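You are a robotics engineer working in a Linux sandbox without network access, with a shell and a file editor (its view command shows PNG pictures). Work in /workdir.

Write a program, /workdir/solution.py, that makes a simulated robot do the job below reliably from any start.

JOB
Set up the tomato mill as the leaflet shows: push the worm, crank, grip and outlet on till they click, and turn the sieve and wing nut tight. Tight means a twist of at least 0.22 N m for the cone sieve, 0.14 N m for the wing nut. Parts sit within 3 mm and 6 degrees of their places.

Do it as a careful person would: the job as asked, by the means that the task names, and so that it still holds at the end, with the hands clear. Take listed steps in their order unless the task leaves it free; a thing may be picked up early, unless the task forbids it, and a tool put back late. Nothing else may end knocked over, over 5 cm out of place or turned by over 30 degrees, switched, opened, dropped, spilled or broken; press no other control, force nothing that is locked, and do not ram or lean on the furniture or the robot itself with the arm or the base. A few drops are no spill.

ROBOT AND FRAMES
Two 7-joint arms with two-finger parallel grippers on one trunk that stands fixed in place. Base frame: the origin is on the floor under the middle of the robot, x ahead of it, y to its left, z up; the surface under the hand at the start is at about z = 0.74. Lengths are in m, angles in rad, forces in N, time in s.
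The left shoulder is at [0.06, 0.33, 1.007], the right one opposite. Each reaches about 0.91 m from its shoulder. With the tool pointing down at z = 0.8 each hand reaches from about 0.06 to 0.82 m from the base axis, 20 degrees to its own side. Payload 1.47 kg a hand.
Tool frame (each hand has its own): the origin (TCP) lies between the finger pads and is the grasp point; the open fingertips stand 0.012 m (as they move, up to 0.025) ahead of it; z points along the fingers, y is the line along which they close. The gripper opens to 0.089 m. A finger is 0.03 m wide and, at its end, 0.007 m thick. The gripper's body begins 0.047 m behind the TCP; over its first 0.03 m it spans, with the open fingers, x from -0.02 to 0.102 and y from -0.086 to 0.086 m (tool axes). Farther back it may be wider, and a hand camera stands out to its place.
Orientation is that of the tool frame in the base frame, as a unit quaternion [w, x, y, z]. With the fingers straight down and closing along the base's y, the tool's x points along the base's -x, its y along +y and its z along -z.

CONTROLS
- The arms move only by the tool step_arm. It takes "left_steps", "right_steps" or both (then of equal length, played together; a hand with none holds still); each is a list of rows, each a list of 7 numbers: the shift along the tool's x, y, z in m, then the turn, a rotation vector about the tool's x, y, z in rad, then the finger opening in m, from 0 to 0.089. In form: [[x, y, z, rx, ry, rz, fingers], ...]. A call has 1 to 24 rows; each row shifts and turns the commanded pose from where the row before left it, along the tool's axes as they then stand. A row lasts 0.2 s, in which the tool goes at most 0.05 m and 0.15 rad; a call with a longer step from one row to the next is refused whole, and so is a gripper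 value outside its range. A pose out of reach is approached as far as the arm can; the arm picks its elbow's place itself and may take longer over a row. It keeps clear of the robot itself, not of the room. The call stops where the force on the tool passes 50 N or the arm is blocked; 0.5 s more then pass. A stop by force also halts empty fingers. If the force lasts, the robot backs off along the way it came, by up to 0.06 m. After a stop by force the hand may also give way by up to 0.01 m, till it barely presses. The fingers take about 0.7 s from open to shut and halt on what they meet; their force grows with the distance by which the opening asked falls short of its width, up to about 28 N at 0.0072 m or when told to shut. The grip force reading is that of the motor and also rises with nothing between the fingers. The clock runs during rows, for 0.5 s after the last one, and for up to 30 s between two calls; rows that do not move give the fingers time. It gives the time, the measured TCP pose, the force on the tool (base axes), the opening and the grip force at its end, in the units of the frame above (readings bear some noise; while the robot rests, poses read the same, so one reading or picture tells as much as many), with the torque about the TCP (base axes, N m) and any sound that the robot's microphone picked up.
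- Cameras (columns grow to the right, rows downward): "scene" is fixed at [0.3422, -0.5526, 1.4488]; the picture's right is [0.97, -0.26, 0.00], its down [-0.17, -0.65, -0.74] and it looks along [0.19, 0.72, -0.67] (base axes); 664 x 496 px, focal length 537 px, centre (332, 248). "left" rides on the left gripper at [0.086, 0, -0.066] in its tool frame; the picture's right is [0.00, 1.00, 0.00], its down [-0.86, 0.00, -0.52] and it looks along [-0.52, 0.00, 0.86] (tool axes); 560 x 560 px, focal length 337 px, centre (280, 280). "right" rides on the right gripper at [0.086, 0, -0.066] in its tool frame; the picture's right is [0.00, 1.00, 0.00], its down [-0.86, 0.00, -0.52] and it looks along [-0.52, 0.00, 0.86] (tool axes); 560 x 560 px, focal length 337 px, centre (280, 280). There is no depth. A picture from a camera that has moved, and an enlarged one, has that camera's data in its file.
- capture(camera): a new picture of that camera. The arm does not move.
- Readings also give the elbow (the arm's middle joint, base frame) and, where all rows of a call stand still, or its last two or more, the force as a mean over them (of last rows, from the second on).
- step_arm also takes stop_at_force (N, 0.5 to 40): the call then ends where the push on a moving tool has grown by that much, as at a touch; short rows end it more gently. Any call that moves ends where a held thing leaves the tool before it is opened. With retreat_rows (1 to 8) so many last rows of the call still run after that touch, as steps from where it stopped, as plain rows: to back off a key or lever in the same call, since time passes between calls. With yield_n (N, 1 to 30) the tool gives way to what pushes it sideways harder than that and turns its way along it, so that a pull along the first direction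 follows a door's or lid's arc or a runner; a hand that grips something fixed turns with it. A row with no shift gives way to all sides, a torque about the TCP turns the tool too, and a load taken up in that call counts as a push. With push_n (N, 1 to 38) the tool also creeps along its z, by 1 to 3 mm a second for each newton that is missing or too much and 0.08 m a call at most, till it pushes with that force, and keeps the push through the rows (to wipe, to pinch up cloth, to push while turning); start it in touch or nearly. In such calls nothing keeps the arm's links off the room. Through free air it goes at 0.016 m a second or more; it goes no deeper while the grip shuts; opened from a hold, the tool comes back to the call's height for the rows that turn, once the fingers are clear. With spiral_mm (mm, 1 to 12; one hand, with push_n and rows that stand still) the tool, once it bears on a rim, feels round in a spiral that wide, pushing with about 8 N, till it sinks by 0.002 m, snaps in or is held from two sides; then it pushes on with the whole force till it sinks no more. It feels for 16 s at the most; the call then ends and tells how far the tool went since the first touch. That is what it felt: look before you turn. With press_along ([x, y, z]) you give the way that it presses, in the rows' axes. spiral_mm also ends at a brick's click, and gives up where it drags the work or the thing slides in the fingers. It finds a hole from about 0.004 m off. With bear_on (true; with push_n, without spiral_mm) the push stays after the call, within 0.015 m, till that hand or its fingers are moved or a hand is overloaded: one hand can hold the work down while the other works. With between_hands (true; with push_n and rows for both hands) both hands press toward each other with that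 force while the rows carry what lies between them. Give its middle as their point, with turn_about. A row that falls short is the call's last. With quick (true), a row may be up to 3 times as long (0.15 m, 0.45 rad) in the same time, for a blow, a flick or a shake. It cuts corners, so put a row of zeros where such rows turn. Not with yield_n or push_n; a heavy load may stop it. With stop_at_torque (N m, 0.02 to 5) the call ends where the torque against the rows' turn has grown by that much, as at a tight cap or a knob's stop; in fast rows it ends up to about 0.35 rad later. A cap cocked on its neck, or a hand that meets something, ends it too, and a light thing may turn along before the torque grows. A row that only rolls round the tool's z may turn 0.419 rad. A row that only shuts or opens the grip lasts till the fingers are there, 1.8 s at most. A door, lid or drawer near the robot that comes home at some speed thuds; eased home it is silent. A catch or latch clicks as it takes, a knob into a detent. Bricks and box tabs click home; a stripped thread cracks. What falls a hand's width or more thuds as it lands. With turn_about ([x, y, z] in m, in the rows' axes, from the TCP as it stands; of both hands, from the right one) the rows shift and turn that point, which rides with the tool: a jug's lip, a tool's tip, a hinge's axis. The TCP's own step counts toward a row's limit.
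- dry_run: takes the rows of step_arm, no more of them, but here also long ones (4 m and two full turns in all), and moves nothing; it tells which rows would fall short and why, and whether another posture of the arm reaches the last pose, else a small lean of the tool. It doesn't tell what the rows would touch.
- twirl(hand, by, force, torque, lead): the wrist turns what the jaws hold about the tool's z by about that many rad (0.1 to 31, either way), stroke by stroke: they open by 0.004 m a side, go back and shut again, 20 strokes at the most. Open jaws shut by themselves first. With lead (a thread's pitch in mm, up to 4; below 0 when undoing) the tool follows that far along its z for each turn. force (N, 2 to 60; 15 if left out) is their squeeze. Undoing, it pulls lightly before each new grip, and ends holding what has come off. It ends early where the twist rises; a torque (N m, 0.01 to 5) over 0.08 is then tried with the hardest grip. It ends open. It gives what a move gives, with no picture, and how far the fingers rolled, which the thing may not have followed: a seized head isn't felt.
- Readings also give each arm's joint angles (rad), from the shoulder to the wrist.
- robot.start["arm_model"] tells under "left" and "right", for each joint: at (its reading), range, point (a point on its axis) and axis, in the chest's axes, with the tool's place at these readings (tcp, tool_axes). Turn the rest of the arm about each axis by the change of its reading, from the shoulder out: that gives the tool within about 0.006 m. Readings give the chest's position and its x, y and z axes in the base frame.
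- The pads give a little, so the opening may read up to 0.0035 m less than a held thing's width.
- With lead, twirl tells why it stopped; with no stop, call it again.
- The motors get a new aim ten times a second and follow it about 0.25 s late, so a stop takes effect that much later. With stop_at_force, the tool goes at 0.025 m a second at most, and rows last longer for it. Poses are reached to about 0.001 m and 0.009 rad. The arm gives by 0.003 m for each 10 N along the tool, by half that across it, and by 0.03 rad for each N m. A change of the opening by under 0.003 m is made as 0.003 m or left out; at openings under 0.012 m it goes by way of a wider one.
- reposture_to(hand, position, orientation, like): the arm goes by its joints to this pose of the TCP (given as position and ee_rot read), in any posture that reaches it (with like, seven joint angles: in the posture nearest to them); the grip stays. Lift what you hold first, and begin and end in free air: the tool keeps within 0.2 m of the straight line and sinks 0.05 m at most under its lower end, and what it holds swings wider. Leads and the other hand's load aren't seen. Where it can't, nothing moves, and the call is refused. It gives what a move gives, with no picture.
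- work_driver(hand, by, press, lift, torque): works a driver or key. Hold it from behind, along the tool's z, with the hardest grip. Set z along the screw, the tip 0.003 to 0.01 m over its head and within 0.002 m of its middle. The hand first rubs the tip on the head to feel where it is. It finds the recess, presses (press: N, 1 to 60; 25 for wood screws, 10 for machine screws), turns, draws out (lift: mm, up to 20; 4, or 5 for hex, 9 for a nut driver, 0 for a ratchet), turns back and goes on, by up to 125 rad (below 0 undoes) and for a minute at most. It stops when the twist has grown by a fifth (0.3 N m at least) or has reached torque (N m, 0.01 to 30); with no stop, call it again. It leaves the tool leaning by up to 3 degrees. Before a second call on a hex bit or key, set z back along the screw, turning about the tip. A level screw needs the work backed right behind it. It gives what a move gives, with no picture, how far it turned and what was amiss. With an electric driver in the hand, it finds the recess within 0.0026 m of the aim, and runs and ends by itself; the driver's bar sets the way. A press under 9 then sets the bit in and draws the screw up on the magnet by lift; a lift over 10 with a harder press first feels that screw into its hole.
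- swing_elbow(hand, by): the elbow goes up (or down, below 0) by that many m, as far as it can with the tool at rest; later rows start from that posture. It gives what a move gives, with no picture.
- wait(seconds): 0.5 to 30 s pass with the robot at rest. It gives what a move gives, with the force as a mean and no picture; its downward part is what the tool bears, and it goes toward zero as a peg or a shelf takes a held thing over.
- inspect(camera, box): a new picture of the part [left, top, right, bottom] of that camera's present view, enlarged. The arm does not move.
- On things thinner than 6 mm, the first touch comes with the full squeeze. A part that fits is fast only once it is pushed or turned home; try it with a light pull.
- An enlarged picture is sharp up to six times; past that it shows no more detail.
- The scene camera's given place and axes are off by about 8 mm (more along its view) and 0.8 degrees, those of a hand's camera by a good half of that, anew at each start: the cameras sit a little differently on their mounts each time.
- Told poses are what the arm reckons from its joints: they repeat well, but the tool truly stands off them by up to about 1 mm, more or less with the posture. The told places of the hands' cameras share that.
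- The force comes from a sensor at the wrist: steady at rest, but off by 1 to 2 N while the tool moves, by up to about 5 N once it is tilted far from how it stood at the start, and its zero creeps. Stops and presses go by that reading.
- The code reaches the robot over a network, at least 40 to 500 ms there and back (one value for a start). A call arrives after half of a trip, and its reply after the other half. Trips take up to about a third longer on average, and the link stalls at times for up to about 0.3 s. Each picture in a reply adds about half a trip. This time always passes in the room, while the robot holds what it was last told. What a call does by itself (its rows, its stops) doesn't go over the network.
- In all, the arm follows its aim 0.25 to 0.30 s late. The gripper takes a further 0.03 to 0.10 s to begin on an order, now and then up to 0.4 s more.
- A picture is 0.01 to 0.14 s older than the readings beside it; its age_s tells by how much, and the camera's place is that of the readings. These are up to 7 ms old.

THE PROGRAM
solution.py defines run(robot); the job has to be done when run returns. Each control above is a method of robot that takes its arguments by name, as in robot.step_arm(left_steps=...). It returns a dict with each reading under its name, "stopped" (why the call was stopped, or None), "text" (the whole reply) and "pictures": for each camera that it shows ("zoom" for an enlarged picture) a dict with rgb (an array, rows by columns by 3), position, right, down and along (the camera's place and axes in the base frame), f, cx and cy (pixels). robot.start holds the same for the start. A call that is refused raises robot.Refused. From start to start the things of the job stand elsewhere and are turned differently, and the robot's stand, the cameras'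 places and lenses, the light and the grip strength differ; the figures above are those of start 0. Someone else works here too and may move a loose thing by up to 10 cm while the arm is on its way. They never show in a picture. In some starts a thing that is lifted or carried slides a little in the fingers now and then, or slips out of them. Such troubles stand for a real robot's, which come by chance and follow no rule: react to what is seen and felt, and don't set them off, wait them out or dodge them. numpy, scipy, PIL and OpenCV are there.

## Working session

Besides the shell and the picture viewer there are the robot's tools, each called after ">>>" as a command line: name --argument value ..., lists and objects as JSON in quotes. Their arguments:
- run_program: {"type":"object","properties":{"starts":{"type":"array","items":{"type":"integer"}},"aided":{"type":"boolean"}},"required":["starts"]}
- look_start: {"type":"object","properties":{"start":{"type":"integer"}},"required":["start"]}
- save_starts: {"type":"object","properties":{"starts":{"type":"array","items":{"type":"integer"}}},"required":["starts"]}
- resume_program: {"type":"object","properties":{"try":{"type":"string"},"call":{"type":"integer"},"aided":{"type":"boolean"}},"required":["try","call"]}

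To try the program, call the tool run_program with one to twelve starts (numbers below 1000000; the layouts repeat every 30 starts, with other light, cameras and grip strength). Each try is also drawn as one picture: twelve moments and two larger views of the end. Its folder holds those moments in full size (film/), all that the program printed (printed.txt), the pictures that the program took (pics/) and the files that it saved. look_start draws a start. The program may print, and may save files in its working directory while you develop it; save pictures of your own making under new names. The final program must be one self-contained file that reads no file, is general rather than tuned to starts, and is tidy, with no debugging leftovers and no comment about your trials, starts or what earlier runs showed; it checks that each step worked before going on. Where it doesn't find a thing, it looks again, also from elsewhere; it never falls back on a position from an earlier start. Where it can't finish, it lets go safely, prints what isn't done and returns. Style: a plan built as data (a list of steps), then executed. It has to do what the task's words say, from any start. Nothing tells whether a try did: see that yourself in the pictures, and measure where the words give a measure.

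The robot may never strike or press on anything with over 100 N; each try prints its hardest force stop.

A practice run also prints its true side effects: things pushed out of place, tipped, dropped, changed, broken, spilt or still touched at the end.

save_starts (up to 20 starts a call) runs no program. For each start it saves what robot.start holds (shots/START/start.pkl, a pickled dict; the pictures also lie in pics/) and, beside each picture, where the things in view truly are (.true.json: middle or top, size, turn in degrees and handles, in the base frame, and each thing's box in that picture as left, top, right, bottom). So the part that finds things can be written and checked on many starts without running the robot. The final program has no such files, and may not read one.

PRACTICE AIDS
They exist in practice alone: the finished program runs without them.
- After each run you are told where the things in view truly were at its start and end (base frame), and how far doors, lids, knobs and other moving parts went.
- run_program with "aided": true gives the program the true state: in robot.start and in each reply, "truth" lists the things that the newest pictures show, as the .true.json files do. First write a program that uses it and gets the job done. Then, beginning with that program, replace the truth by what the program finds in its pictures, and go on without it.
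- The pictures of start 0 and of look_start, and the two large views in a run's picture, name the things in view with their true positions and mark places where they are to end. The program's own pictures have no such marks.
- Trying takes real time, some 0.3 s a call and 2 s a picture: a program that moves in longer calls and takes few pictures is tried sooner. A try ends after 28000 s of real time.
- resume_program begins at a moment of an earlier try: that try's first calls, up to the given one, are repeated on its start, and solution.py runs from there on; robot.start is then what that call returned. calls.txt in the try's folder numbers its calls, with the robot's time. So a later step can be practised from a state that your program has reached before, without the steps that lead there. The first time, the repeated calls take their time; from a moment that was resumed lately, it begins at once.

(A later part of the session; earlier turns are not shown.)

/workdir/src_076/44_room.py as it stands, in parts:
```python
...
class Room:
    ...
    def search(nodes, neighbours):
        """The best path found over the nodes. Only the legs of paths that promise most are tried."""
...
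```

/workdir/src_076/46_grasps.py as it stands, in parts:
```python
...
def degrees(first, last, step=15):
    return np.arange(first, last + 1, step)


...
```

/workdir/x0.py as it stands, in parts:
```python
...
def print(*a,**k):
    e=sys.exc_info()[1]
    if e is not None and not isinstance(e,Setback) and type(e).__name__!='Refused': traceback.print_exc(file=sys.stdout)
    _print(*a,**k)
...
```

View /workdir/v/final_hubs.png

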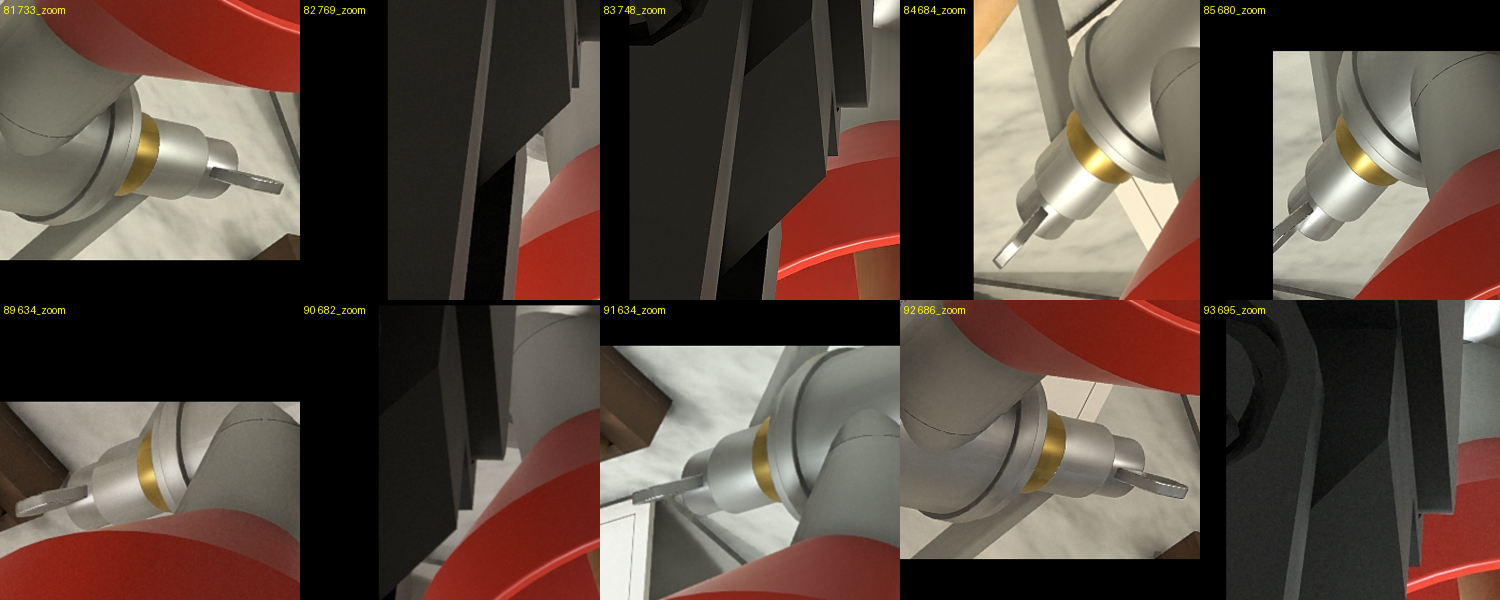

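```bash
cd /workdir && cat devtail.py x0.py full.py | cut -c1-200; grep -n -i -E "borne|twist" runs/075_start80/printed.txt | head -5 | cut -c1-200
```

```text
# ======== development harness
import sys,pickle,time,traceback,types
from PIL import Image
NC=[0]; T00=time.time()
def P(*a): print(f'[{NC[0]:3d}]',*a)
_call=Rig.call
def _logged(self,control,**kw):
    t=time.time(); before={h:(np.array(self.readings[h+'_elbow']),self.joints(h)) for h in HANDS}
    try: r=_call(self,control,**kw)
    except Setback as e: P('REFUSED',e); raise
    NC[0]+=1
    if VERB and control not in('capture','inspect'):
        h=kw.get('hand') or next((h for h in HANDS if h+'_steps' in kw),None) or getattr(self,'_h','left'); self._h=h
        o={k:v for k,v in kw.items() if k not in('hand','position','orientation','like','left_steps','right_steps')}
        extra=''
        if 'like' in kw: extra='dq %.2f'%np.abs(self.joints(h)-kw['like']).max()+f' like={np.array(kw["like"])} q={self.joints(h)}'
        if control=='step_arm':
            de=np.linalg.norm(self.readings[h+'_elbow']-before[h][0]); extra='de %.0f'%(de*1000)
        if ORG.any():
            c=self.arms[h].bulk(self.joints(h))[:,self.arms[h].outer]; c=Room(pose(ORG),TABLE,[]).clearance(c,self.arms[h].radii[self.arms[h].outer])[0]
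            if c<0.008: extra='NEAR %.0f '%(c*1000)+extra
        snd=[l for l in r['text'].split('\n') if not l.startswith(('t:','left_','right_','chest','truth'))]
        print(f'    {NC[0]} t={r["t"]} {control} {h[0]} {o or ""} p={(self.tool(h)[:3,3]-ORG)*1000} F={self.force(h)} M={self.torque(h)} g={self.gap(h)*1000:.1f}/{r[h+"_gripper_force"]} {extra} {"STOP
    return r
Rig.call=_logged
_pic=Rig.picture; META=[]
def _pic2(self,hand,*a,**k):
    v=_pic(self,hand,*a,**k)
    if v is not None:
        META.append(dict(n=NC[0],hand=hand,eye=dict(v.eye.__dict__),gap=v.gap,told=v.told,f=v.f,centre=v.centre)); pickle.dump(META,open('meta.pkl','wb')); self.last=v
    return v
Rig.picture=_pic2
VERB=True; ORG=np.zeros(3)
def draw(v,shape,T,im=None,things=(),n=400):
    im=v.rgb.copy() if im is None else im
    s=Sight(v,shape,lambda x:inverse(v.camera)@T,v.cover(things),n); _,px,n,c=s.trace(0); su=s.support(0)
    for p,k in zip(px,su): cv2.circle(im,tuple(np.round(p*16).astype(int).tolist()),10,(0,255,0) if k>0.4 else (0,80,255),-1,cv2.LINE_AA,4)
    return im
def saveim(im,name): Image.fromarray(im).save(f'{NC[0]:03d}_{name}.jpg',quality=88)
BYNAME={p.name:p for p in PARTS}
def snapshot(b,tag):
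    shapes={id(v):k for k,v in globals().items() if isinstance(v,Shape)}
    r=b.rig
    pickle.dump(dict(n=NC[0],start=START[0],eyes={h:e.__dict__ for h,e in r.eyes.items()},asked=r.asked,trim=r.trim,readings={k:v for k,v in r.readings.items() if k!='pictures'},mill=b.mill,fixtures=[
START=[None]
def begin(robot,state=None,cls=None):
    sys.stdout=open('log.txt','w',buffering=1); np.set_printoptions(precision=2,suppress=True,linewidth=220)
    cls=cls or globals().get('Fitter',Lookout)
    if state is None:
        START[0]={k:v for k,v in robot.start.items()}; return cls(Rig(robot))
    S=pickle.load(open(state,'rb')); START[0]=S['start']; NC[0]=S['n']
    rig=Rig(types.SimpleNamespace(start=S['start'])); rig.robot=robot; [rig.eyes[h].__dict__.update(S['eyes'][h]) for h in HANDS]; rig.asked,rig.trim=S['asked'],S['trim']; rig.readings=S['readings']
    b=cls(rig); b.mill=S['mill']; b.fixtures=[(globals()[k],T) for k,T in S['fixtures']]; b.poses={BYNAME[k]:T for k,T in S['poses'].items()}; b.held={h:(BYNAME[v[0]],)+v[1:] for h,v in S['held'].item
    ORG[:]=b.mill[:3,3]; b.floor=TABLE; b.homes=S.get('homes',{}); b.spun={BYNAME[k]:T for k,T in S.get('spun',{}).items()}; b.taken_from={BYNAME[k]:T for k,T in S.get('taken',{}).items()}; rig.clicke
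    return b
def rel(b,T,ref=np.eye(4)):
    R=b.mill@ref; return np.r_[(b.mill[:3,:3].T@(T[:3,3]-R[:3,3]))*1000,np.degrees(Rotation.from_matrix(T[:3,:3]@R[:3,:3].T).as_rotvec())]
_cl=Lookout.close_look
def _cl2(self,hand,part,guess,*a):
    s,T=_cl(self,hand,part,guess,*a); r=self.rig
    P('close_look',hand,part.name,round(float(s),2),(apply(T,part.shape.middle))*1000,'moved',np.array(apart(T,guess))*(1000,57.3))
    if 'zoom' in r.readings['pictures']: saveim(draw(View(r.readings['pictures']['zoom'],r.eyes[hand],r.gap(hand)),part.shape,T,things=self.things(part)),'look_'+part.name.replace(' ',''))
    return s,T
Lookout.close_look=_cl2
def truth(b,name):
    for t in (b.rig.readings.get('truth') or {}).get('things',[]) if isinstance(b.rig.readings.get('truth'),dict) else b.rig.readings.get('truth') or []:
        if t['name'].endswith(name): P('TRUTH',t['name'],(np.array(t['centre'])-ORG)*1000,'yaw',t['yaw'],'tilt',t['tilt'],{k:v for k,v in t.items() if k not in('name','centre','size','yaw','tilt','foo
def shot(b,hand,name,point=None,radius=None):
    v=b.rig.picture(hand,point,radius)
    if v is not None: saveim(v.rgb,name)
    return v
def scene(b,name,p=(0,0,0),r=0.12):
    c=START[0]['pictures']['scene']; d=apply(b.mill,p)-c['position']; z=d@c['along']; u,v=c['cx']+c['f']*(d@c['right'])/z,c['cy']+c['f']*(d@c['down'])/z; h=r*c['f']/z
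    saveim(b.rig.call('inspect',camera='scene',box=[int(u-h),int(v-h*.75),int(u+h),int(v+h*.75)])['pictures']['zoom']['rgb'],name); META.append(None)
_ll=Carrier.look_at_load
def _ll2(self,hand,*a,**k):
    part,T0=self.held[hand]; s=_ll(self,hand,*a,**k); v=self.rig.last
    if hand in self.held:
        T=self.held[hand][1]; P('load',part.name,s,'change in tool',untwist(T@inverse(T0))*np.repeat((1000,57.3),3),'middle',(apply(v.tool@T,part.shape.middle)-ORG)*1000)
        saveim(draw(v,part.shape,v.tool@T),'load_'+part.name.replace(' ','')); truth(self,part.name)
    return s
Carrier.look_at_load=_ll2

def _desc(a):
    if isinstance(a,Part): return a.name
    if isinstance(a,Way): return 'Way(inf)' if not np.isfinite(a.cost) else 'Way(%.2f %s w%.0f tilt%.0f at %s z %s)'%(a.cost,a.hand,a.grasp.width*1000,np.degrees(angle_of(-a.grasp.tool[:3,2],Z)),np.ro
    if isinstance(a,(tuple,list)): return '('+' '.join(map(_desc,a))+')'
    if isinstance(a,(str,bool,np.bool_)) or a is None: return str(a)
    return '.'
def _trace(cls,name,enter=True):
    f=getattr(cls,name)
    def g(self,*a,**k):
        t=time.process_time()
        if enter: P('>',name,_desc(a)[:80])
        out=f(self,*a,**k)
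        if not enter or out is not None: P('<',name,_desc(a)[:60],_desc(out),'cpu %.1f'%(time.process_time()-t))
        return out
    setattr(cls,name,g)
for _n in 'set_aside pick put_down line_up slide put_on lead_on true_up click tighten check search'.split(): _trace(Fitter,_n)
for _n in 'handling turning_way glance boxed_in'.split(): _trace(Fitter,_n,False)
_som=Fitter.see_on_mill
def _som2(self,part,**k):
    try: _som(self,part,**k)
    finally:
        v=self.rig.last; T=self.poses.get(part,self.seat_of(part)); s=Sight(v,part.shape,lambda x:inverse(v.camera)@T,v.cover(self.things(part)),300).support(0); off=inverse(self.seat_of(part))@T
        P('on mill',part.name,'%.2f'%(s.sum()/(len(s)+10)),len(s),off[:3,3]*1000,'tilt %.1f roll %.1f'%(np.degrees(angle_of(off[:3,2],Z)),np.degrees(roll_of(off))),'middle',(apply(T,part.shape.middle)
        saveim(draw(v,part.shape,T,things=self.things(part)),'on_'+part.name.replace(' ',''))
Fitter.see_on_mill=_som2
_as=Rig.astray
def _as2(self,h,q):
    t=_as(self,h,q)
    if t>0.02: P('astray %.0f'%(t*1000),sys._getframe(1).f_code.co_name)
    return t
Rig.astray=_as2
_tw=Rig.twisting
def _tw2(self,h,T):
    t=_tw(self,h,T); P('twist %.3f'%t); return t
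Rig.twisting=_tw2

_tb=Lookout.take_bearings
def _tb2(self,h):
    o=self.rig.eyes[h].offset; _tb(self,h); P('bearings',h,(self.rig.eyes[h].offset-o)*1000,'offset',self.rig.eyes[h].offset*1000)
Lookout.take_bearings=_tb2
_ma=Fitter.match
def _ma2(self,v,part,g):
    s,T=_ma(self,v,part,g)
    if sys._getframe(1).f_code.co_name=='shown': P('look over',part.name,'%.2f'%s,(T-g)[:3,3]*1000); saveim(draw(v,part.shape,T,things=self.things(part)),'over_'+part.name)
    return s,T
Fitter.match=_ma2
def resume(robot,run,n,call=None):
    import glob
    b=begin(robot,glob.glob(f'/workdir/runs/{run}*/state_{n}.pkl')[0])
    if call: NC[0]=call
    b.rig.readings.update(robot.start)
    return b,b.rig
def tr(b,hand,name):
    b.rig.picture(hand); truth(b,name)
def mv(b,hand,d,n=1,still=0,**o):
    r=b.rig; P('mv',np.array(d)); return r.rows(hand,[np.r_[r.tool(hand)[:3,:3].T@np.array(d)*MM/n,0,0,0]]*n+[np.zeros(6)]*still,**o)
_ts=Fitter.take_stock
def _ts2(self,part):
    snapshot(self,'setback'); _ts(self,part)
Fitter.take_stock=_ts2
_print=print
def print(*a,**k):
    e=sys.exc_info()[1]
    if e is not None and not isinstance(e,Setback) and type(e).__name__!='Refused': traceback.print_exc(file=sys.stdout)
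    _print(*a,**k)
def steps(b,first,last=99,tries=1):
    global TRIES; TRIES=tries
    if isinstance(first,Part): first=[s.part for s in PLAN].index(first)
    if isinstance(last,Part): last=[s.part for s in PLAN].index(last)
    for st in PLAN[first:last+1]:
        P('=====',st.words)
        try: ok=carry_out(b,st)
        except Exception: traceback.print_exc(file=sys.stdout); ok=False
        if b.mill is not None: ORG[:]=b.mill[:3,3]
        snapshot(b,(st.part.name if st.part else 'survey')+(' done' if ok else ' FAILED'))
        if not ok: break
_co=carry_out
def carry_out(b,st):
    P('=====',st.words); ok=_co(b,st)
    if b.mill is not None: ORG[:]=b.mill[:3,3]
    snapshot(b,(st.part.name if st.part else st.words[:4])+(' done' if ok else ' FAILED')); return ok
_run=run
def run(robot):
    sys.stdout=open('log.txt','w',buffering=1); np.set_printoptions(precision=2,suppress=True,linewidth=220)
    START[0]=dict(robot.start); _run(robot)
```

```bash
cd /workdir && python - <<'EOF'
import glob,re
res={'nut':[], 'sieve':[]}
for f in sorted(glob.glob('runs/07[45]_*/log.txt')):
    cur=None; tw={}
    for l in open(f):
        if '=====' in l: cur='nut' if 'wing nut' in l else 'sieve' if 'turn the sieve' in l else None
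        m=re.search(r'\] twist (-?[\d.]+)',l)
        if m and cur: tw.setdefault(cur,[]).append(float(m[1]))
    for k,v in tw.items(): res[k].append(round(max(v[-2]-v[-1],v[-4]-v[-3]),2))
for k,v in res.items(): print(k,len(v),min(v),max(v))
EOF
diff <(sed -n '/def tighten/,/def in_place/p' src_074/80_fit.py | head -42) <(sed -n '/def tighten/,/def in_place/p' src/80_fit.py | head -42) && echo tighten-same
cat > t55.py <<'EOF'
import glob, sys, numpy as np
from PIL import Image, ImageDraw
for s in (82,83):
    fs=[]
    for f in sorted(glob.glob(f'runs/076_start{s}/pics/*_zoom.png')):
        n=int(f.split('/')[-1].split('_')[0])
        a=np.asarray(Image.open(f).convert('RGB').resize((40,40)),float)[8:32,8:32]
        if n>300 and (a[...,0]>1.7*a[...,1]+10).mean()>.12: fs.append((n,f))
    print(s,[n for n,_ in fs])
    fs=fs[:16]
    out=Image.new('RGB',(8*190,2*190))
    for k,(n,f) in enumerate(fs):
        im=Image.open(f).convert('RGB').resize((190,190)); ImageDraw.Draw(im).text((3,3),f'{s}:{n}',fill=(255,255,0)); out.paste(im,(k%8*190,k//8*190))
    out.save(f'v/out{s}.png')
a,b=Image.open('v/out82.png'),Image.open('v/out83.png'); o=Image.new('RGB',(a.width,2*a.height)); o.paste(a,(0,0)); o.paste(b,(0,a.height)); o.save('v/outlets.png')
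EOF
python t55.py
```

```text
nut 20 0.01 0.34
sieve 20 -0.14 0.44
tighten-same
82 [534, 552, 555, 561, 566, 581, 585, 591, 598, 606, 607, 625, 632, 633, 768, 769, 770]
83 [353, 488, 495, 509, 519, 526, 530, 536, 547, 564, 568, 574, 579, 587, 588, 607, 617, 618, 747, 748]
```

```bash
cd /workdir && cat > t56.py <<'EOF'
import glob,re,sys
for f in sorted(glob.glob(f'runs/{sys.argv[1]}_*/log.txt')):
    cur=None; ev={}
    for l in open(f):
        if '=====' in l: cur='nut' if 'wing nut' in l else 'sieve' if 'turn the sieve' in l else None
        if not cur: continue
        if 'stop_at_torque' in l:
            st='T' if re.search('STOP.*torque',l) else 'S' if 'STOP' in l else ''
            g=re.search(r'g=([\d.]+)',l)[1]
            if not ev.get(cur) or len(ev[cur][-1])>2: ev.setdefault(cur,[]).append([st,g])
            else: ev[cur][-1]=[st,g]
        m=re.search(r'\] twist (-?[\d.]+)',l)
        if m: ev[cur][-1].append(float(m[1]))
    print(f[5:16],' | '.join(f'{k} n={len(v)} '+' '.join(f'{e[2]-e[3]:.2f}{e[0]}' for e in v[-4:]) for k,v in ev.items()))
EOF
python t56.py '07[45]'
```

```text
074_start65 nut n=8 0.02 -0.01 0.08T 0.14T | sieve n=4 0.00 0.06 0.44 -0.11T
074_start66 nut n=8 0.05 0.05 0.07T 0.02T | sieve n=4 0.10 0.02 0.42 -0.02T
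074_start67 nut n=8 0.00 0.07 0.13T 0.09T | sieve n=4 -0.03 0.06 0.08T 0.19T
074_start68 nut n=8 0.02 0.03 0.06T -0.02T | sieve n=4 -0.04 0.04 0.41 -0.24T
074_start69 nut n=8 0.03 0.02 0.14T 0.09T | sieve n=4 0.10 0.00 0.36 -0.10T
074_start70 nut n=8 0.00 0.04 0.08T 0.02T | sieve n=4 0.03 0.01 0.35 -0.08T
074_start71 nut n=8 -0.00 0.07 0.06T -0.02T | sieve n=4 0.05 -0.03 0.40 0.02T
074_start86 nut n=8 0.04 0.02 -0.01T 0.05T | sieve n=4 0.02 0.08 -0.32T -0.07T
074_start87 nut n=8 0.01 0.03 0.16T 0.09T | sieve n=5 0.02 0.27 -0.10T 0.07T
074_start88 nut n=8 0.04 0.03 0.16T 0.30T | sieve n=4 -0.01 0.07 0.38 -0.33T
075_start66 nut n=8 -0.03 0.02 0.07T 0.09T | sieve n=4 0.06 -0.04 0.43 -0.32T
075_start72 nut n=8 0.02 0.03 0.10T 0.03T | sieve n=4 0.03 0.07 0.43 0.18T
075_start73 nut n=8 0.03 0.03 0.18T -0.00T | sieve n=4 -0.00 -0.01 0.37 -0.13T
075_start74 nut n=8 -0.03 0.09 0.15T 0.02T | sieve n=4 0.07 -0.00 -0.25T -0.14T
075_start75 nut n=8 0.03 0.02 0.15T 0.08T | sieve n=4 0.02 -0.10 0.38 -0.11T
075_start76 nut n=8 0.01 0.03 0.01T -0.00T | sieve n=4 0.10 0.05 -0.29T -0.08T
075_start77 nut n=8 0.06 0.06 0.07T 0.03T | sieve n=4 0.03 0.04 0.09T -0.40T
075_start78 nut n=8 -0.02 0.06 0.34T 0.11T | sieve n=4 0.01 -0.05 0.32 -0.13T
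075_start79 nut n=8 -0.00 0.02 0.08T 0.07T | sieve n=5 0.04 0.21 -0.06T 0.05T
075_start80 nut n=8 -0.01 -0.01 0.14T 0.02T | sieve n=4 0.10 -0.07 0.33 0.17T
```

View /workdir/v/outlets.png

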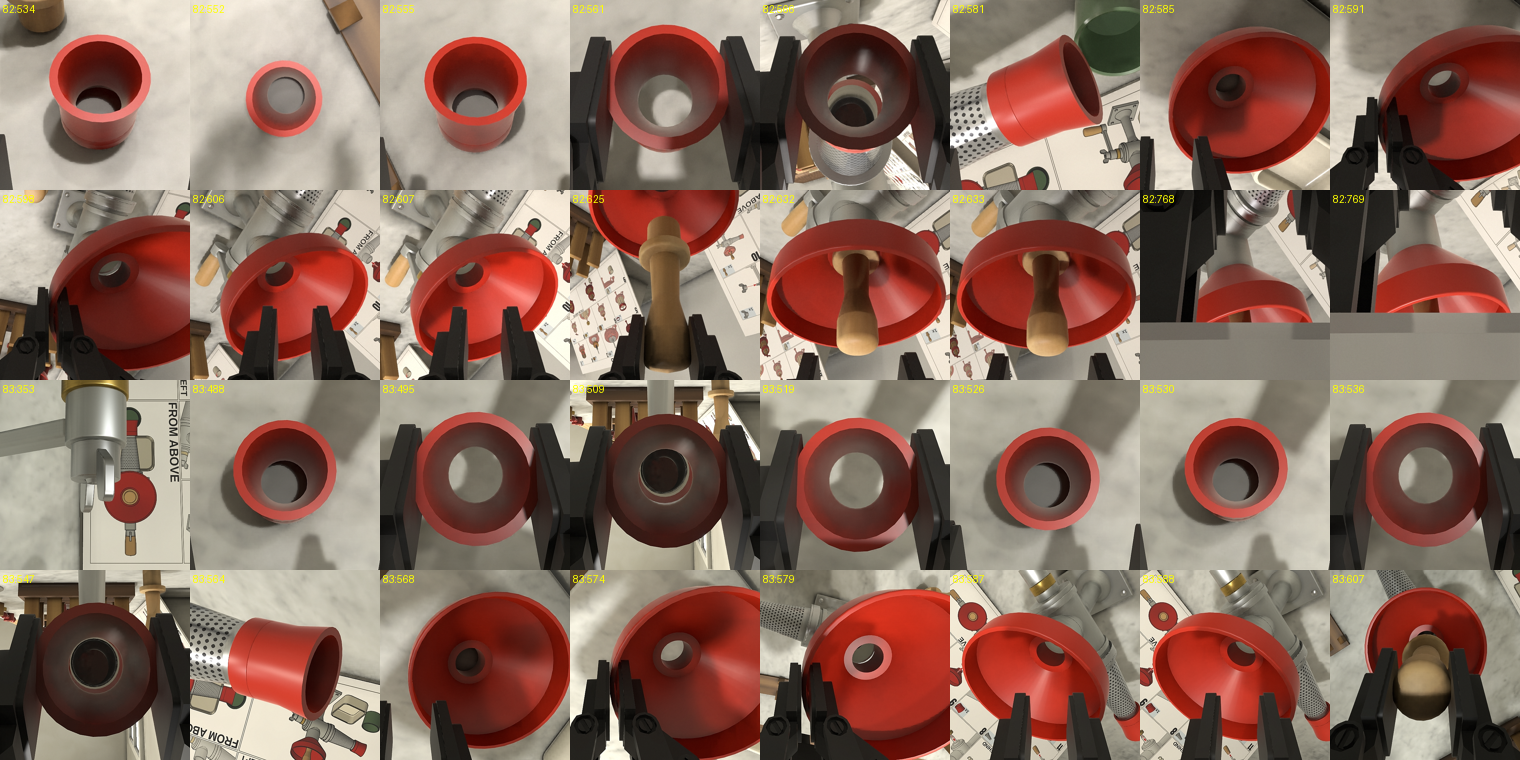

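```bash
cd /workdir && grep -h "TRUTH" runs/*/log.txt | grep -E "wing nut|sieve" | sed -E 's/.*tilt [^ ]+ //' | sort | uniq -c | sort -rn | head -5 | cut -c1-250; for r in 075_start76 075_start77; do echo $r; grep -E "Setback|moved$|left the|would not|did not" runs/$r/log.txt | head -3 | cut -c1-120; grep -A5 "STOP.*torque" runs/$r/log.txt | sed -E "s/\{.*\}//" | cut -c1-200; done | head -60
```

```text
    452 {}
075_start76
slide the bush on the shaft: a part has been moved
    267 t=526.8 step_arm r  p=[  -3.96 -106.97    7.74] F=[-0.4 -0.7 -1.6] M=[-0.15 -0.04 -0.07] g=20.0/27.9 de 42 STOP right joints allow a turn about the tool's z of: [5.411, -2.443] | stopped in ro
[267] twist 0.049
    268 t=528.1 step_arm r  p=[  -3.96 -106.97    7.84] F=[-0.3  1.  -0.3] M=[-0.1  -0.04 -0.06] g=55.7/0.1 de 0  right joints allow a turn about the tool's z of: [5.411, -2.443]
[268] twist 0.044
    269 t=529.6 step_arm r  p=[  -7.86 -105.67    5.73] F=[-0.3  1.2 -0.1] M=[-0.09 -0.03 -0.13] g=55.7/0.0 de 45  right joints allow a turn about the tool's z of: [6.283, -3.491]
[269] astray 26 tighten
--
    271 t=538.2 step_arm r  p=[  -3.96 -105.47    7.23] F=[-0.3 -0.8 -1.1] M=[-0.2   0.   -0.07] g=19.6/28.0 de 44 STOP right joints allow a turn about the tool's z of: [5.411, -2.443] | stopped in ro
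[271] twist 0.007
    272 t=539.5 step_arm r  p=[  -3.86 -105.47    7.23] F=[-0.1  1.   0. ] M=[-0.13 -0.01 -0.05] g=55.7/0.0 de 0  right joints allow a turn about the tool's z of: [5.411, -2.443]
[272] twist 0.011
    273 t=541.0 step_arm r  p=[  -7.96 -106.07    5.83] F=[-0.5  1.5 -0.4] M=[-0.09 -0.08 -0.18] g=55.7/0.1 de 45  right joints allow a turn about the tool's z of: [6.283, -3.491]
    274 t=544.1 step_arm r  p=[ -47.28 -140.77   32.64] F=[-0.3  0.9  0.2] M=[-0.1  -0.01 -0.12] g=55.7/0.1 de 60  right joints allow a turn about the tool's z of: [6.283, -1.92]
--
    371 t=768.6 step_arm l  p=[-7.34 63.19  2.16] F=[1.1 0.7 0.4] M=[-0.27 -0.28  0.07] g=58.3/25.8 de 171 STOP left joints allow a turn about the tool's z of: [6.283, -2.618] | stopped in row 24 (lef
[371] twist -0.275
    372 t=769.7 step_arm l  p=[-7.24 63.19  2.26] F=[-0.4 -0.2  0.2] M=[0.02 0.01 0.03] g=70.8/0.0 de 5  left joints allow a turn about the tool's z of: [6.283, -2.618]
[372] twist 0.011
    373 t=772.0 step_arm l  p=[-1.44 64.99  9.45] F=[0.4 0.3 0.2] M=[-0.04  0.05 -0.01] g=70.8/0.1 de 209  left joints allow a turn about the tool's z of: [5.585, -1.571]
    374 t=773.9 step_arm l  p=[-2.54 64.79  8.85] F=[-3.5  1.   0. ] M=[ 0.   -0.26  0.02] g=59.2/27.2 de 0  left joints allow a turn about the tool's z of: [5.585, -1.571]
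    375 t=778.2 step_arm l  p=[-4.84 64.19  8.26] F=[-3.2  2.5  0.5] M=[-0.02 -0.08 -0.05] g=58.3/25.5 de 31 STOP left joints allow a turn about the tool's z of: [5.585, -1.745] | stopped in row 14 (l
[375] twist -0.104
    376 t=779.4 step_arm l  p=[-4.74 63.99  8.36] F=[-0.1  0.5  0.2] M=[-0.06 -0.02 -0.03] g=71.3/0.1 de 1  left joints allow a turn about the tool's z of: [5.585, -1.745]
[376] twist -0.020
    377 t=780.7 step_arm l  p=[-1.44 64.79  8.15] F=[0.  0.3 0.1] M=[-0.03  0.    0.  ] g=71.3/0.2 de 34  left joints allow a turn about the tool's z of: [5.236, -1.571]
    378 t=783.8 step_arm l  p=[-11.79  66.2   69.06] F=[-0.3  0.1 -0.2] M=[ 0.01 -0.05 -0.01] g=71.3/0.0 de 34  left joints allow a turn about the tool's z of: [5.236, -1.571]
075_start77
    302 t=575.3 step_arm r  p=[  -3.39 -106.2     9.36] F=[ 0.8  0.4 -0.3] M=[ 0.07 -0.11 -0.08] g=19.9/27.9 de 49 STOP right joints allow a turn about the tool's z of: [5.411, -2.443] | stopped in ro
[302] twist 0.104
    303 t=576.5 step_arm r  p=[  -3.39 -106.2     9.46] F=[ 0.2  0.1 -0.7] M=[ 0.05 -0.03  0.02] g=55.7/0.2 de 0  right joints allow a turn about the tool's z of: [5.411, -2.443]
[303] twist 0.031
    304 t=577.9 step_arm r  p=[  -7.09 -107.5     4.96] F=[ 0.4  0.6 -0.7] M=[ 0.02 -0.04 -0.01] g=56.0/0.0 de 49  right joints allow a turn about the tool's z of: [6.283, -3.84]
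[304] astray 31 tighten
--
    311 t=596.4 step_arm r  p=[  -2.79 -105.9     8.56] F=[ 2.2 -0.4 -0.1] M=[ 0.02 -0.06 -0.01] g=19.6/27.7 de 49 STOP right joints allow a turn about the tool's z of: [5.411, -2.443] | stopped in ro
[311] twist 0.041
    312 t=597.6 step_arm r  p=[  -2.79 -105.9     8.56] F=[ 0.3  0.5 -0.7] M=[ 0.   -0.01  0.01] g=55.7/0.1 de 0  right joints allow a turn about the tool's z of: [5.411, -2.443]
[312] twist 0.009
    313 t=599.0 step_arm r  p=[  -7.69 -106.2     5.76] F=[ 0.1  0.4 -0.8] M=[ 0.06 -0.09 -0.01] g=55.7/0.1 de 47  right joints allow a turn about the tool's z of: [6.283, -3.84]
    314 t=602.0 step_arm r  p=[ -47.69 -140.7    33.65] F=[ 0.6  0.4 -0.6] M=[ 0.02 -0.03  0.02] g=55.7/0.1 de 60  right joints allow a turn about the tool's z of: [6.283, -3.491]
--
    417 t=813.0 step_arm l  p=[-9.82 71.03  4.32] F=[-0.2  0.   0.3] M=[0.13 0.14 0.1 ] g=58.7/28.1 de 7 STOP left joints allow a turn about the tool's z of: [3.665, -4.189] | stopped in row 24 (left 
[417] twist 0.142
    418 t=814.1 step_arm l  p=[-9.72 70.93  4.32] F=[-0.2 -0.5  0.3] M=[0.07 0.05 0.08] g=71.2/0.0 de 0  left joints allow a turn about the tool's z of: [3.665, -4.189]
[418] twist 0.052
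    419 t=816.3 step_arm l  p=[-0.71 72.31 10.31] F=[-1.3  0.1  0.4] M=[ 0.01 -0.15  0.1 ] g=71.2/0.0 de 47  left joints allow a turn about the tool's z of: [4.189, -2.094]
[419] astray 38 tighten
--
    425 t=829.9 step_arm l  p=[-3.52 71.22 10.82] F=[-0.3  0.7  0.3] M=[ 0.13 -0.49  0.18] g=58.3/24.7 de 31 STOP left joints allow a turn about the tool's z of: [4.014, -2.269] | stopped in row 11 (l
[425] twist -0.492
    426 t=830.9 step_arm l  p=[-3.32 71.22 10.92] F=[-0.9 -0.1  0.4] M=[ 0.04 -0.08  0.07] g=71.2/0.2 de 1  left joints allow a turn about the tool's z of: [4.014, -2.269]
[426] twist -0.089
    427 t=831.9 step_arm l  p=[-1.11 72.71 10.51] F=[-1.3  0.2  0.4] M=[ 0.01 -0.15  0.1 ] g=71.2/0.0 de 29  left joints allow a turn about the tool's z of: [4.189, -2.094]
    428 t=835.0 step_arm l  p=[ -5.04 101.53  62.81] F=[-1.4  0.1  0.3] M=[ 0.03 -0.17  0.11] g=71.2/0.1 de 36  left joints allow a turn about the tool's z of: [4.189, -2.094]
```

```bash
cd /workdir && cp solution.py final_076.py && cmp final_076.py runs/076_start81/solution.py && cat > solution.py <<'EOF'
# practice probe: measures the torque that it takes to undo a threaded part
import numpy as np
from scipy.spatial.transform import Rotation as R
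def run(robot):
    r=robot.start
    h=min(('left','right'),key=lambda h:r[h+'_position'][2])
    p=np.array(r[h+'_position']); c=np.array([round(p[0]/.05)*.05,p[1],.87])
    def step(row,n=1): return robot.step_arm(**{h+'_steps':[[*map(float,row),0.0]]+[[0.]*7]*n})
    def rot(r): return R.from_quat(np.roll(r[h+'_ee_rot'],-1))
    r0=robot.wait(seconds=1); r=step([0]*6,0); r=step([0]*6,3)
    z=np.array([0,1.,0])*(1 if r[h+'_finger_gap']>.05 else -1)
    def tw(r): return (np.array(r[h+'_wrist_torque'])+np.cross(np.array(r[h+'_position'])-c,r[h+'_contact_force']))@z
    out=[]
    for k in range(24):
        Q=rot(r).as_matrix(); d=np.cross(z*.012,np.array(r[h+'_position'])-c)
        r=step(np.r_[Q.T@d,Q.T@z*.012],3)
        out.append('%.1f:%.2f'%(np.degrees((rot(r)*rot(r0).inv()).as_rotvec()@z),tw(r0)-tw(r)))
    print(h,'gap',r[h+'_finger_gap'],'undoing deg:Nm',' '.join(out))
EOF
sed -n '272,275p;376,379p' runs/075_start76/calls.txt; sed -n '426,428p' runs/075_start77/calls.txt
```

```text
272 539.5 s step_arm
273 541.0 s step_arm
274 544.1 s step_arm
275 544.4 s inspect
376 779.4 s step_arm
377 780.7 s step_arm
378 783.8 s step_arm
379 784.0 s inspect
426 830.9 s step_arm
427 831.9 s step_arm
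428 835.0 s step_arm
```

>>> resume_program --try "075_start76" --call 273

```text
start 76: the program ran to its end; ended at 582 s after 27 calls; force stops 0; side effects: tm nut is still touched; picture: runs/077_start76/film.png
truly, at the start (base frame, m): brass bush middle [0.506, -0.139, 0.745], turned 84.0 degrees; red hopper middle [0.443, 0.387, 0.778], turned -10.0 degrees; beech pusher middle [0.685, 0.299, 0.796], turned 133.0 degrees; sauce dish middle [0.625, 0.418, 0.758], turned -86.0 degrees; skin cup middle [0.663, 0.202, 0.763], turned -105.0 degrees; white worm middle [0.371, 0.137, 0.766], turned 79.0 degrees; cone sieve middle [0.522, 0.243, 0.794], turned -87.0 degrees; skin outlet middle [0.545, 0.153, 0.759], turned 52.0 degrees; mill crank middle [0.384, -0.034, 0.752], turned 0.0 degrees; wing nut middle [0.521, -0.052, 0.753], turned 81.0 degrees; crank grip middle [0.476, 0.061, 0.768], turned 53.0 degrees; oak stave middle [0.495, -0.249, 0.801], turned -180.0 degrees; oak stave middle [0.535, -0.249, 0.801], turned -180.0 degrees; oak stave middle [0.495, -0.301, 0.801], turned -180.0 degrees; worm rest middle [0.369, 0.127, 0.751], turned -101.0 degrees; oak stave middle [0.575, -0.249, 0.801], turned -180.0 degrees
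truly, at the end (base frame, m): brass bush middle [0.6, -0.032, 0.87], turned 0.0 degrees; red hopper middle [0.443, 0.387, 0.778], turned -10.0 degrees; beech pusher middle [0.685, 0.299, 0.796], turned 133.0 degrees; sauce dish middle [0.625, 0.418, 0.758], turned -86.0 degrees; skin cup middle [0.663, 0.202, 0.763], turned -105.0 degrees; white worm middle [0.6, 0.044, 0.87], turned -180.0 degrees; cone sieve middle [0.522, 0.243, 0.794], turned -87.0 degrees; skin outlet middle [0.545, 0.153, 0.759], turned 52.0 degrees; mill crank middle [0.6, -0.062, 0.825], turned 0.0 degrees; wing nut middle [0.6, -0.07, 0.87], turned 0.0 degrees; crank grip middle [0.476, 0.061, 0.768], turned 53.0 degrees; oak stave middle [0.575, -0.249, 0.801], turned -180.0 degrees; oak stave middle [0.615, -0.249, 0.801], turned -180.0 degrees; oak stave middle [0.535, -0.249, 0.801], turned -180.0 degrees; oak stave middle [0.655, -0.249, 0.801], turned -180.0 degrees; stave holder middle [0.575, -0.275, 0.752], turned -90.0 degrees
right gap 0.0196 undoing deg:Nm 0.8:0.12 1.3:0.13 2.2:0.10 2.9:0.07 3.4:0.06 4.4:0.10 4.8:0.10 5.8:0.10 6.2:0.13 7.1:0.14 7.7:0.17 8.3:0.17 9.1:0.21 9.4:0.20 10.3:0.21 11.2:0.22 11.8:0.22 12.2:0.27 13.0:0.30 13.6:0.29 14.2:0.21 14.9:0.25 15.7:0.22 16.3:0.23
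```

>>> resume_program --try "075_start76" --call 377

```text
start 76: the program ran to its end; ended at 824 s after 27 calls; force stops 0; side effects: tm sieve is still touched; picture: runs/078_start76/film.png
truly, at the start (base frame, m): brass bush middle [0.506, -0.139, 0.745], turned 84.0 degrees; red hopper middle [0.443, 0.387, 0.778], turned -10.0 degrees; beech pusher middle [0.685, 0.299, 0.796], turned 133.0 degrees; sauce dish middle [0.625, 0.418, 0.758], turned -86.0 degrees; skin cup middle [0.663, 0.202, 0.763], turned -105.0 degrees; white worm middle [0.371, 0.137, 0.766], turned 79.0 degrees; cone sieve middle [0.522, 0.243, 0.794], turned -87.0 degrees; skin outlet middle [0.545, 0.153, 0.759], turned 52.0 degrees; mill crank middle [0.384, -0.034, 0.752], turned 0.0 degrees; wing nut middle [0.521, -0.052, 0.753], turned 81.0 degrees; crank grip middle [0.476, 0.061, 0.768], turned 53.0 degrees; oak stave middle [0.495, -0.249, 0.801], turned -180.0 degrees; oak stave middle [0.535, -0.249, 0.801], turned -180.0 degrees; oak stave middle [0.495, -0.301, 0.801], turned -180.0 degrees; worm rest middle [0.369, 0.127, 0.751], turned -101.0 degrees; oak stave middle [0.575, -0.249, 0.801], turned -180.0 degrees
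truly, at the end (base frame, m): brass bush middle [0.6, -0.032, 0.87], turned 0.0 degrees; red hopper middle [0.443, 0.387, 0.778], turned -10.0 degrees; beech pusher middle [0.685, 0.299, 0.796], turned 133.0 degrees; sauce dish middle [0.625, 0.418, 0.758], turned -86.0 degrees; skin cup middle [0.663, 0.202, 0.763], turned -105.0 degrees; white worm middle [0.6, 0.044, 0.87], turned -180.0 degrees; cone sieve middle [0.6, 0.121, 0.87], turned -180.0 degrees; skin outlet middle [0.545, 0.153, 0.759], turned 52.0 degrees; mill crank middle [0.6, -0.062, 0.825], turned 1.0 degrees; wing nut middle [0.6, -0.07, 0.87], turned 0.0 degrees; crank grip middle [0.601, -0.086, 0.78], turned 0.0 degrees; tomato mill leaflet middle [0.855, 0.139, 0.873], turned -84.0 degrees; worm rest middle [0.37, 0.127, 0.751], turned -101.0 degrees; oak stave middle [0.495, -0.301, 0.801], turned -180.0 degrees; oak stave middle [0.495, -0.249, 0.801], turned -180.0 degrees; oak spacer middle [0.375, -0.37, 0.755], turned 90.0 degrees
left gap 0.0583 undoing deg:Nm 0.5:0.19 0.9:0.33 1.5:0.32 2.5:0.27 3.0:0.27 3.6:0.36 4.4:0.38 4.9:0.38 5.6:0.35 6.5:0.43 6.9:0.35 7.8:0.34 8.4:0.31 9.2:0.25 10.2:0.22 10.5:0.18 11.5:0.31 12.1:0.34 12.5:0.39 13.3:0.42 13.8:0.45 14.6:0.41 15.1:0.42 16.3:0.36
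```

>>> resume_program --try "075_start77" --call 427

```text
start 77: the program ran to its end; ended at 871 s after 27 calls; force stops 0; side effects: tm sieve is still touched; picture: runs/079_start77/film.png
truly, at the start (base frame, m): brass bush middle [0.511, 0.139, 0.745], turned 178.0 degrees; red hopper middle [0.403, 0.474, 0.778], turned -11.0 degrees; beech pusher middle [0.369, 0.059, 0.796], turned -168.0 degrees; sauce dish middle [0.554, 0.451, 0.758], turned -97.0 degrees; skin cup middle [0.485, 0.329, 0.763], turned -93.0 degrees; white worm middle [0.348, 0.241, 0.766], turned 85.0 degrees; cone sieve middle [0.524, 0.218, 0.794], turned 48.0 degrees; skin outlet middle [0.629, 0.175, 0.759], turned 27.0 degrees; mill crank middle [0.423, -0.099, 0.752], turned 12.0 degrees; wing nut middle [0.551, -0.041, 0.753], turned -168.0 degrees; crank grip middle [0.532, -0.109, 0.768], turned -112.0 degrees; oak stave middle [0.495, -0.199, 0.801], turned -180.0 degrees; oak stave middle [0.535, -0.199, 0.801], turned -180.0 degrees; oak stave middle [0.495, -0.251, 0.801], turned -180.0 degrees; oak stave middle [0.535, -0.251, 0.801], turned -180.0 degrees; oak stave middle [0.575, -0.199, 0.801], turned -180.0 degrees
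truly, at the end (base frame, m): brass bush middle [0.6, 0.018, 0.87], turned 0.0 degrees; red hopper middle [0.403, 0.474, 0.778], turned -11.0 degrees; beech pusher middle [0.369, 0.059, 0.796], turned -168.0 degrees; sauce dish middle [0.554, 0.451, 0.758], turned -97.0 degrees; skin cup middle [0.485, 0.329, 0.763], turned -93.0 degrees; white worm middle [0.6, 0.094, 0.87], turned -180.0 degrees; cone sieve middle [0.6, 0.171, 0.87], turned -180.0 degrees; skin outlet middle [0.47, 0.029, 0.759], turned -18.0 degrees; mill crank middle [0.601, -0.012, 0.825], turned 0.0 degrees; wing nut middle [0.6, -0.02, 0.87], turned -180.0 degrees; crank grip middle [0.601, -0.036, 0.78], turned -180.0 degrees; tomato mill leaflet middle [0.803, 0.151, 0.873], turned -82.0 degrees; worm rest middle [0.348, 0.231, 0.751], turned -94.0 degrees; oak stave middle [0.615, -0.199, 0.801], turned -180.0 degrees; oak stave middle [0.575, -0.199, 0.801], turned -180.0 degrees; oak stave middle [0.655, -0.199, 0.801], turned -180.0 degrees
left gap 0.0597 undoing deg:Nm 0.5:0.38 0.9:0.36 1.6:0.38 2.4:0.35 2.8:0.38 3.7:0.36 4.1:0.35 5.1:0.38 5.5:0.37 6.7:0.38 7.0:0.37 7.9:0.36 8.5:0.35 9.4:0.28 9.9:0.30 10.5:0.35 11.1:0.32 12.2:0.34 12.8:0.32 13.4:0.24 14.0:0.28 14.9:0.25 15.4:0.21 16.2:0.28
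```

```bash
cd /workdir && cp final_076.py solution.py && cmp solution.py runs/076_start93/solution.py && cat src/[0-9]*.py | cmp - solution.py && echo "identical to the tested build" && mkdir -p /tmp/alone && cp solution.py /tmp/alone && cd /tmp/alone && python -c "import solution; print(len(solution.PLAN), 'steps; run:', callable(solution.run))"
```

```text
identical to the tested build
13 steps; run: True
```

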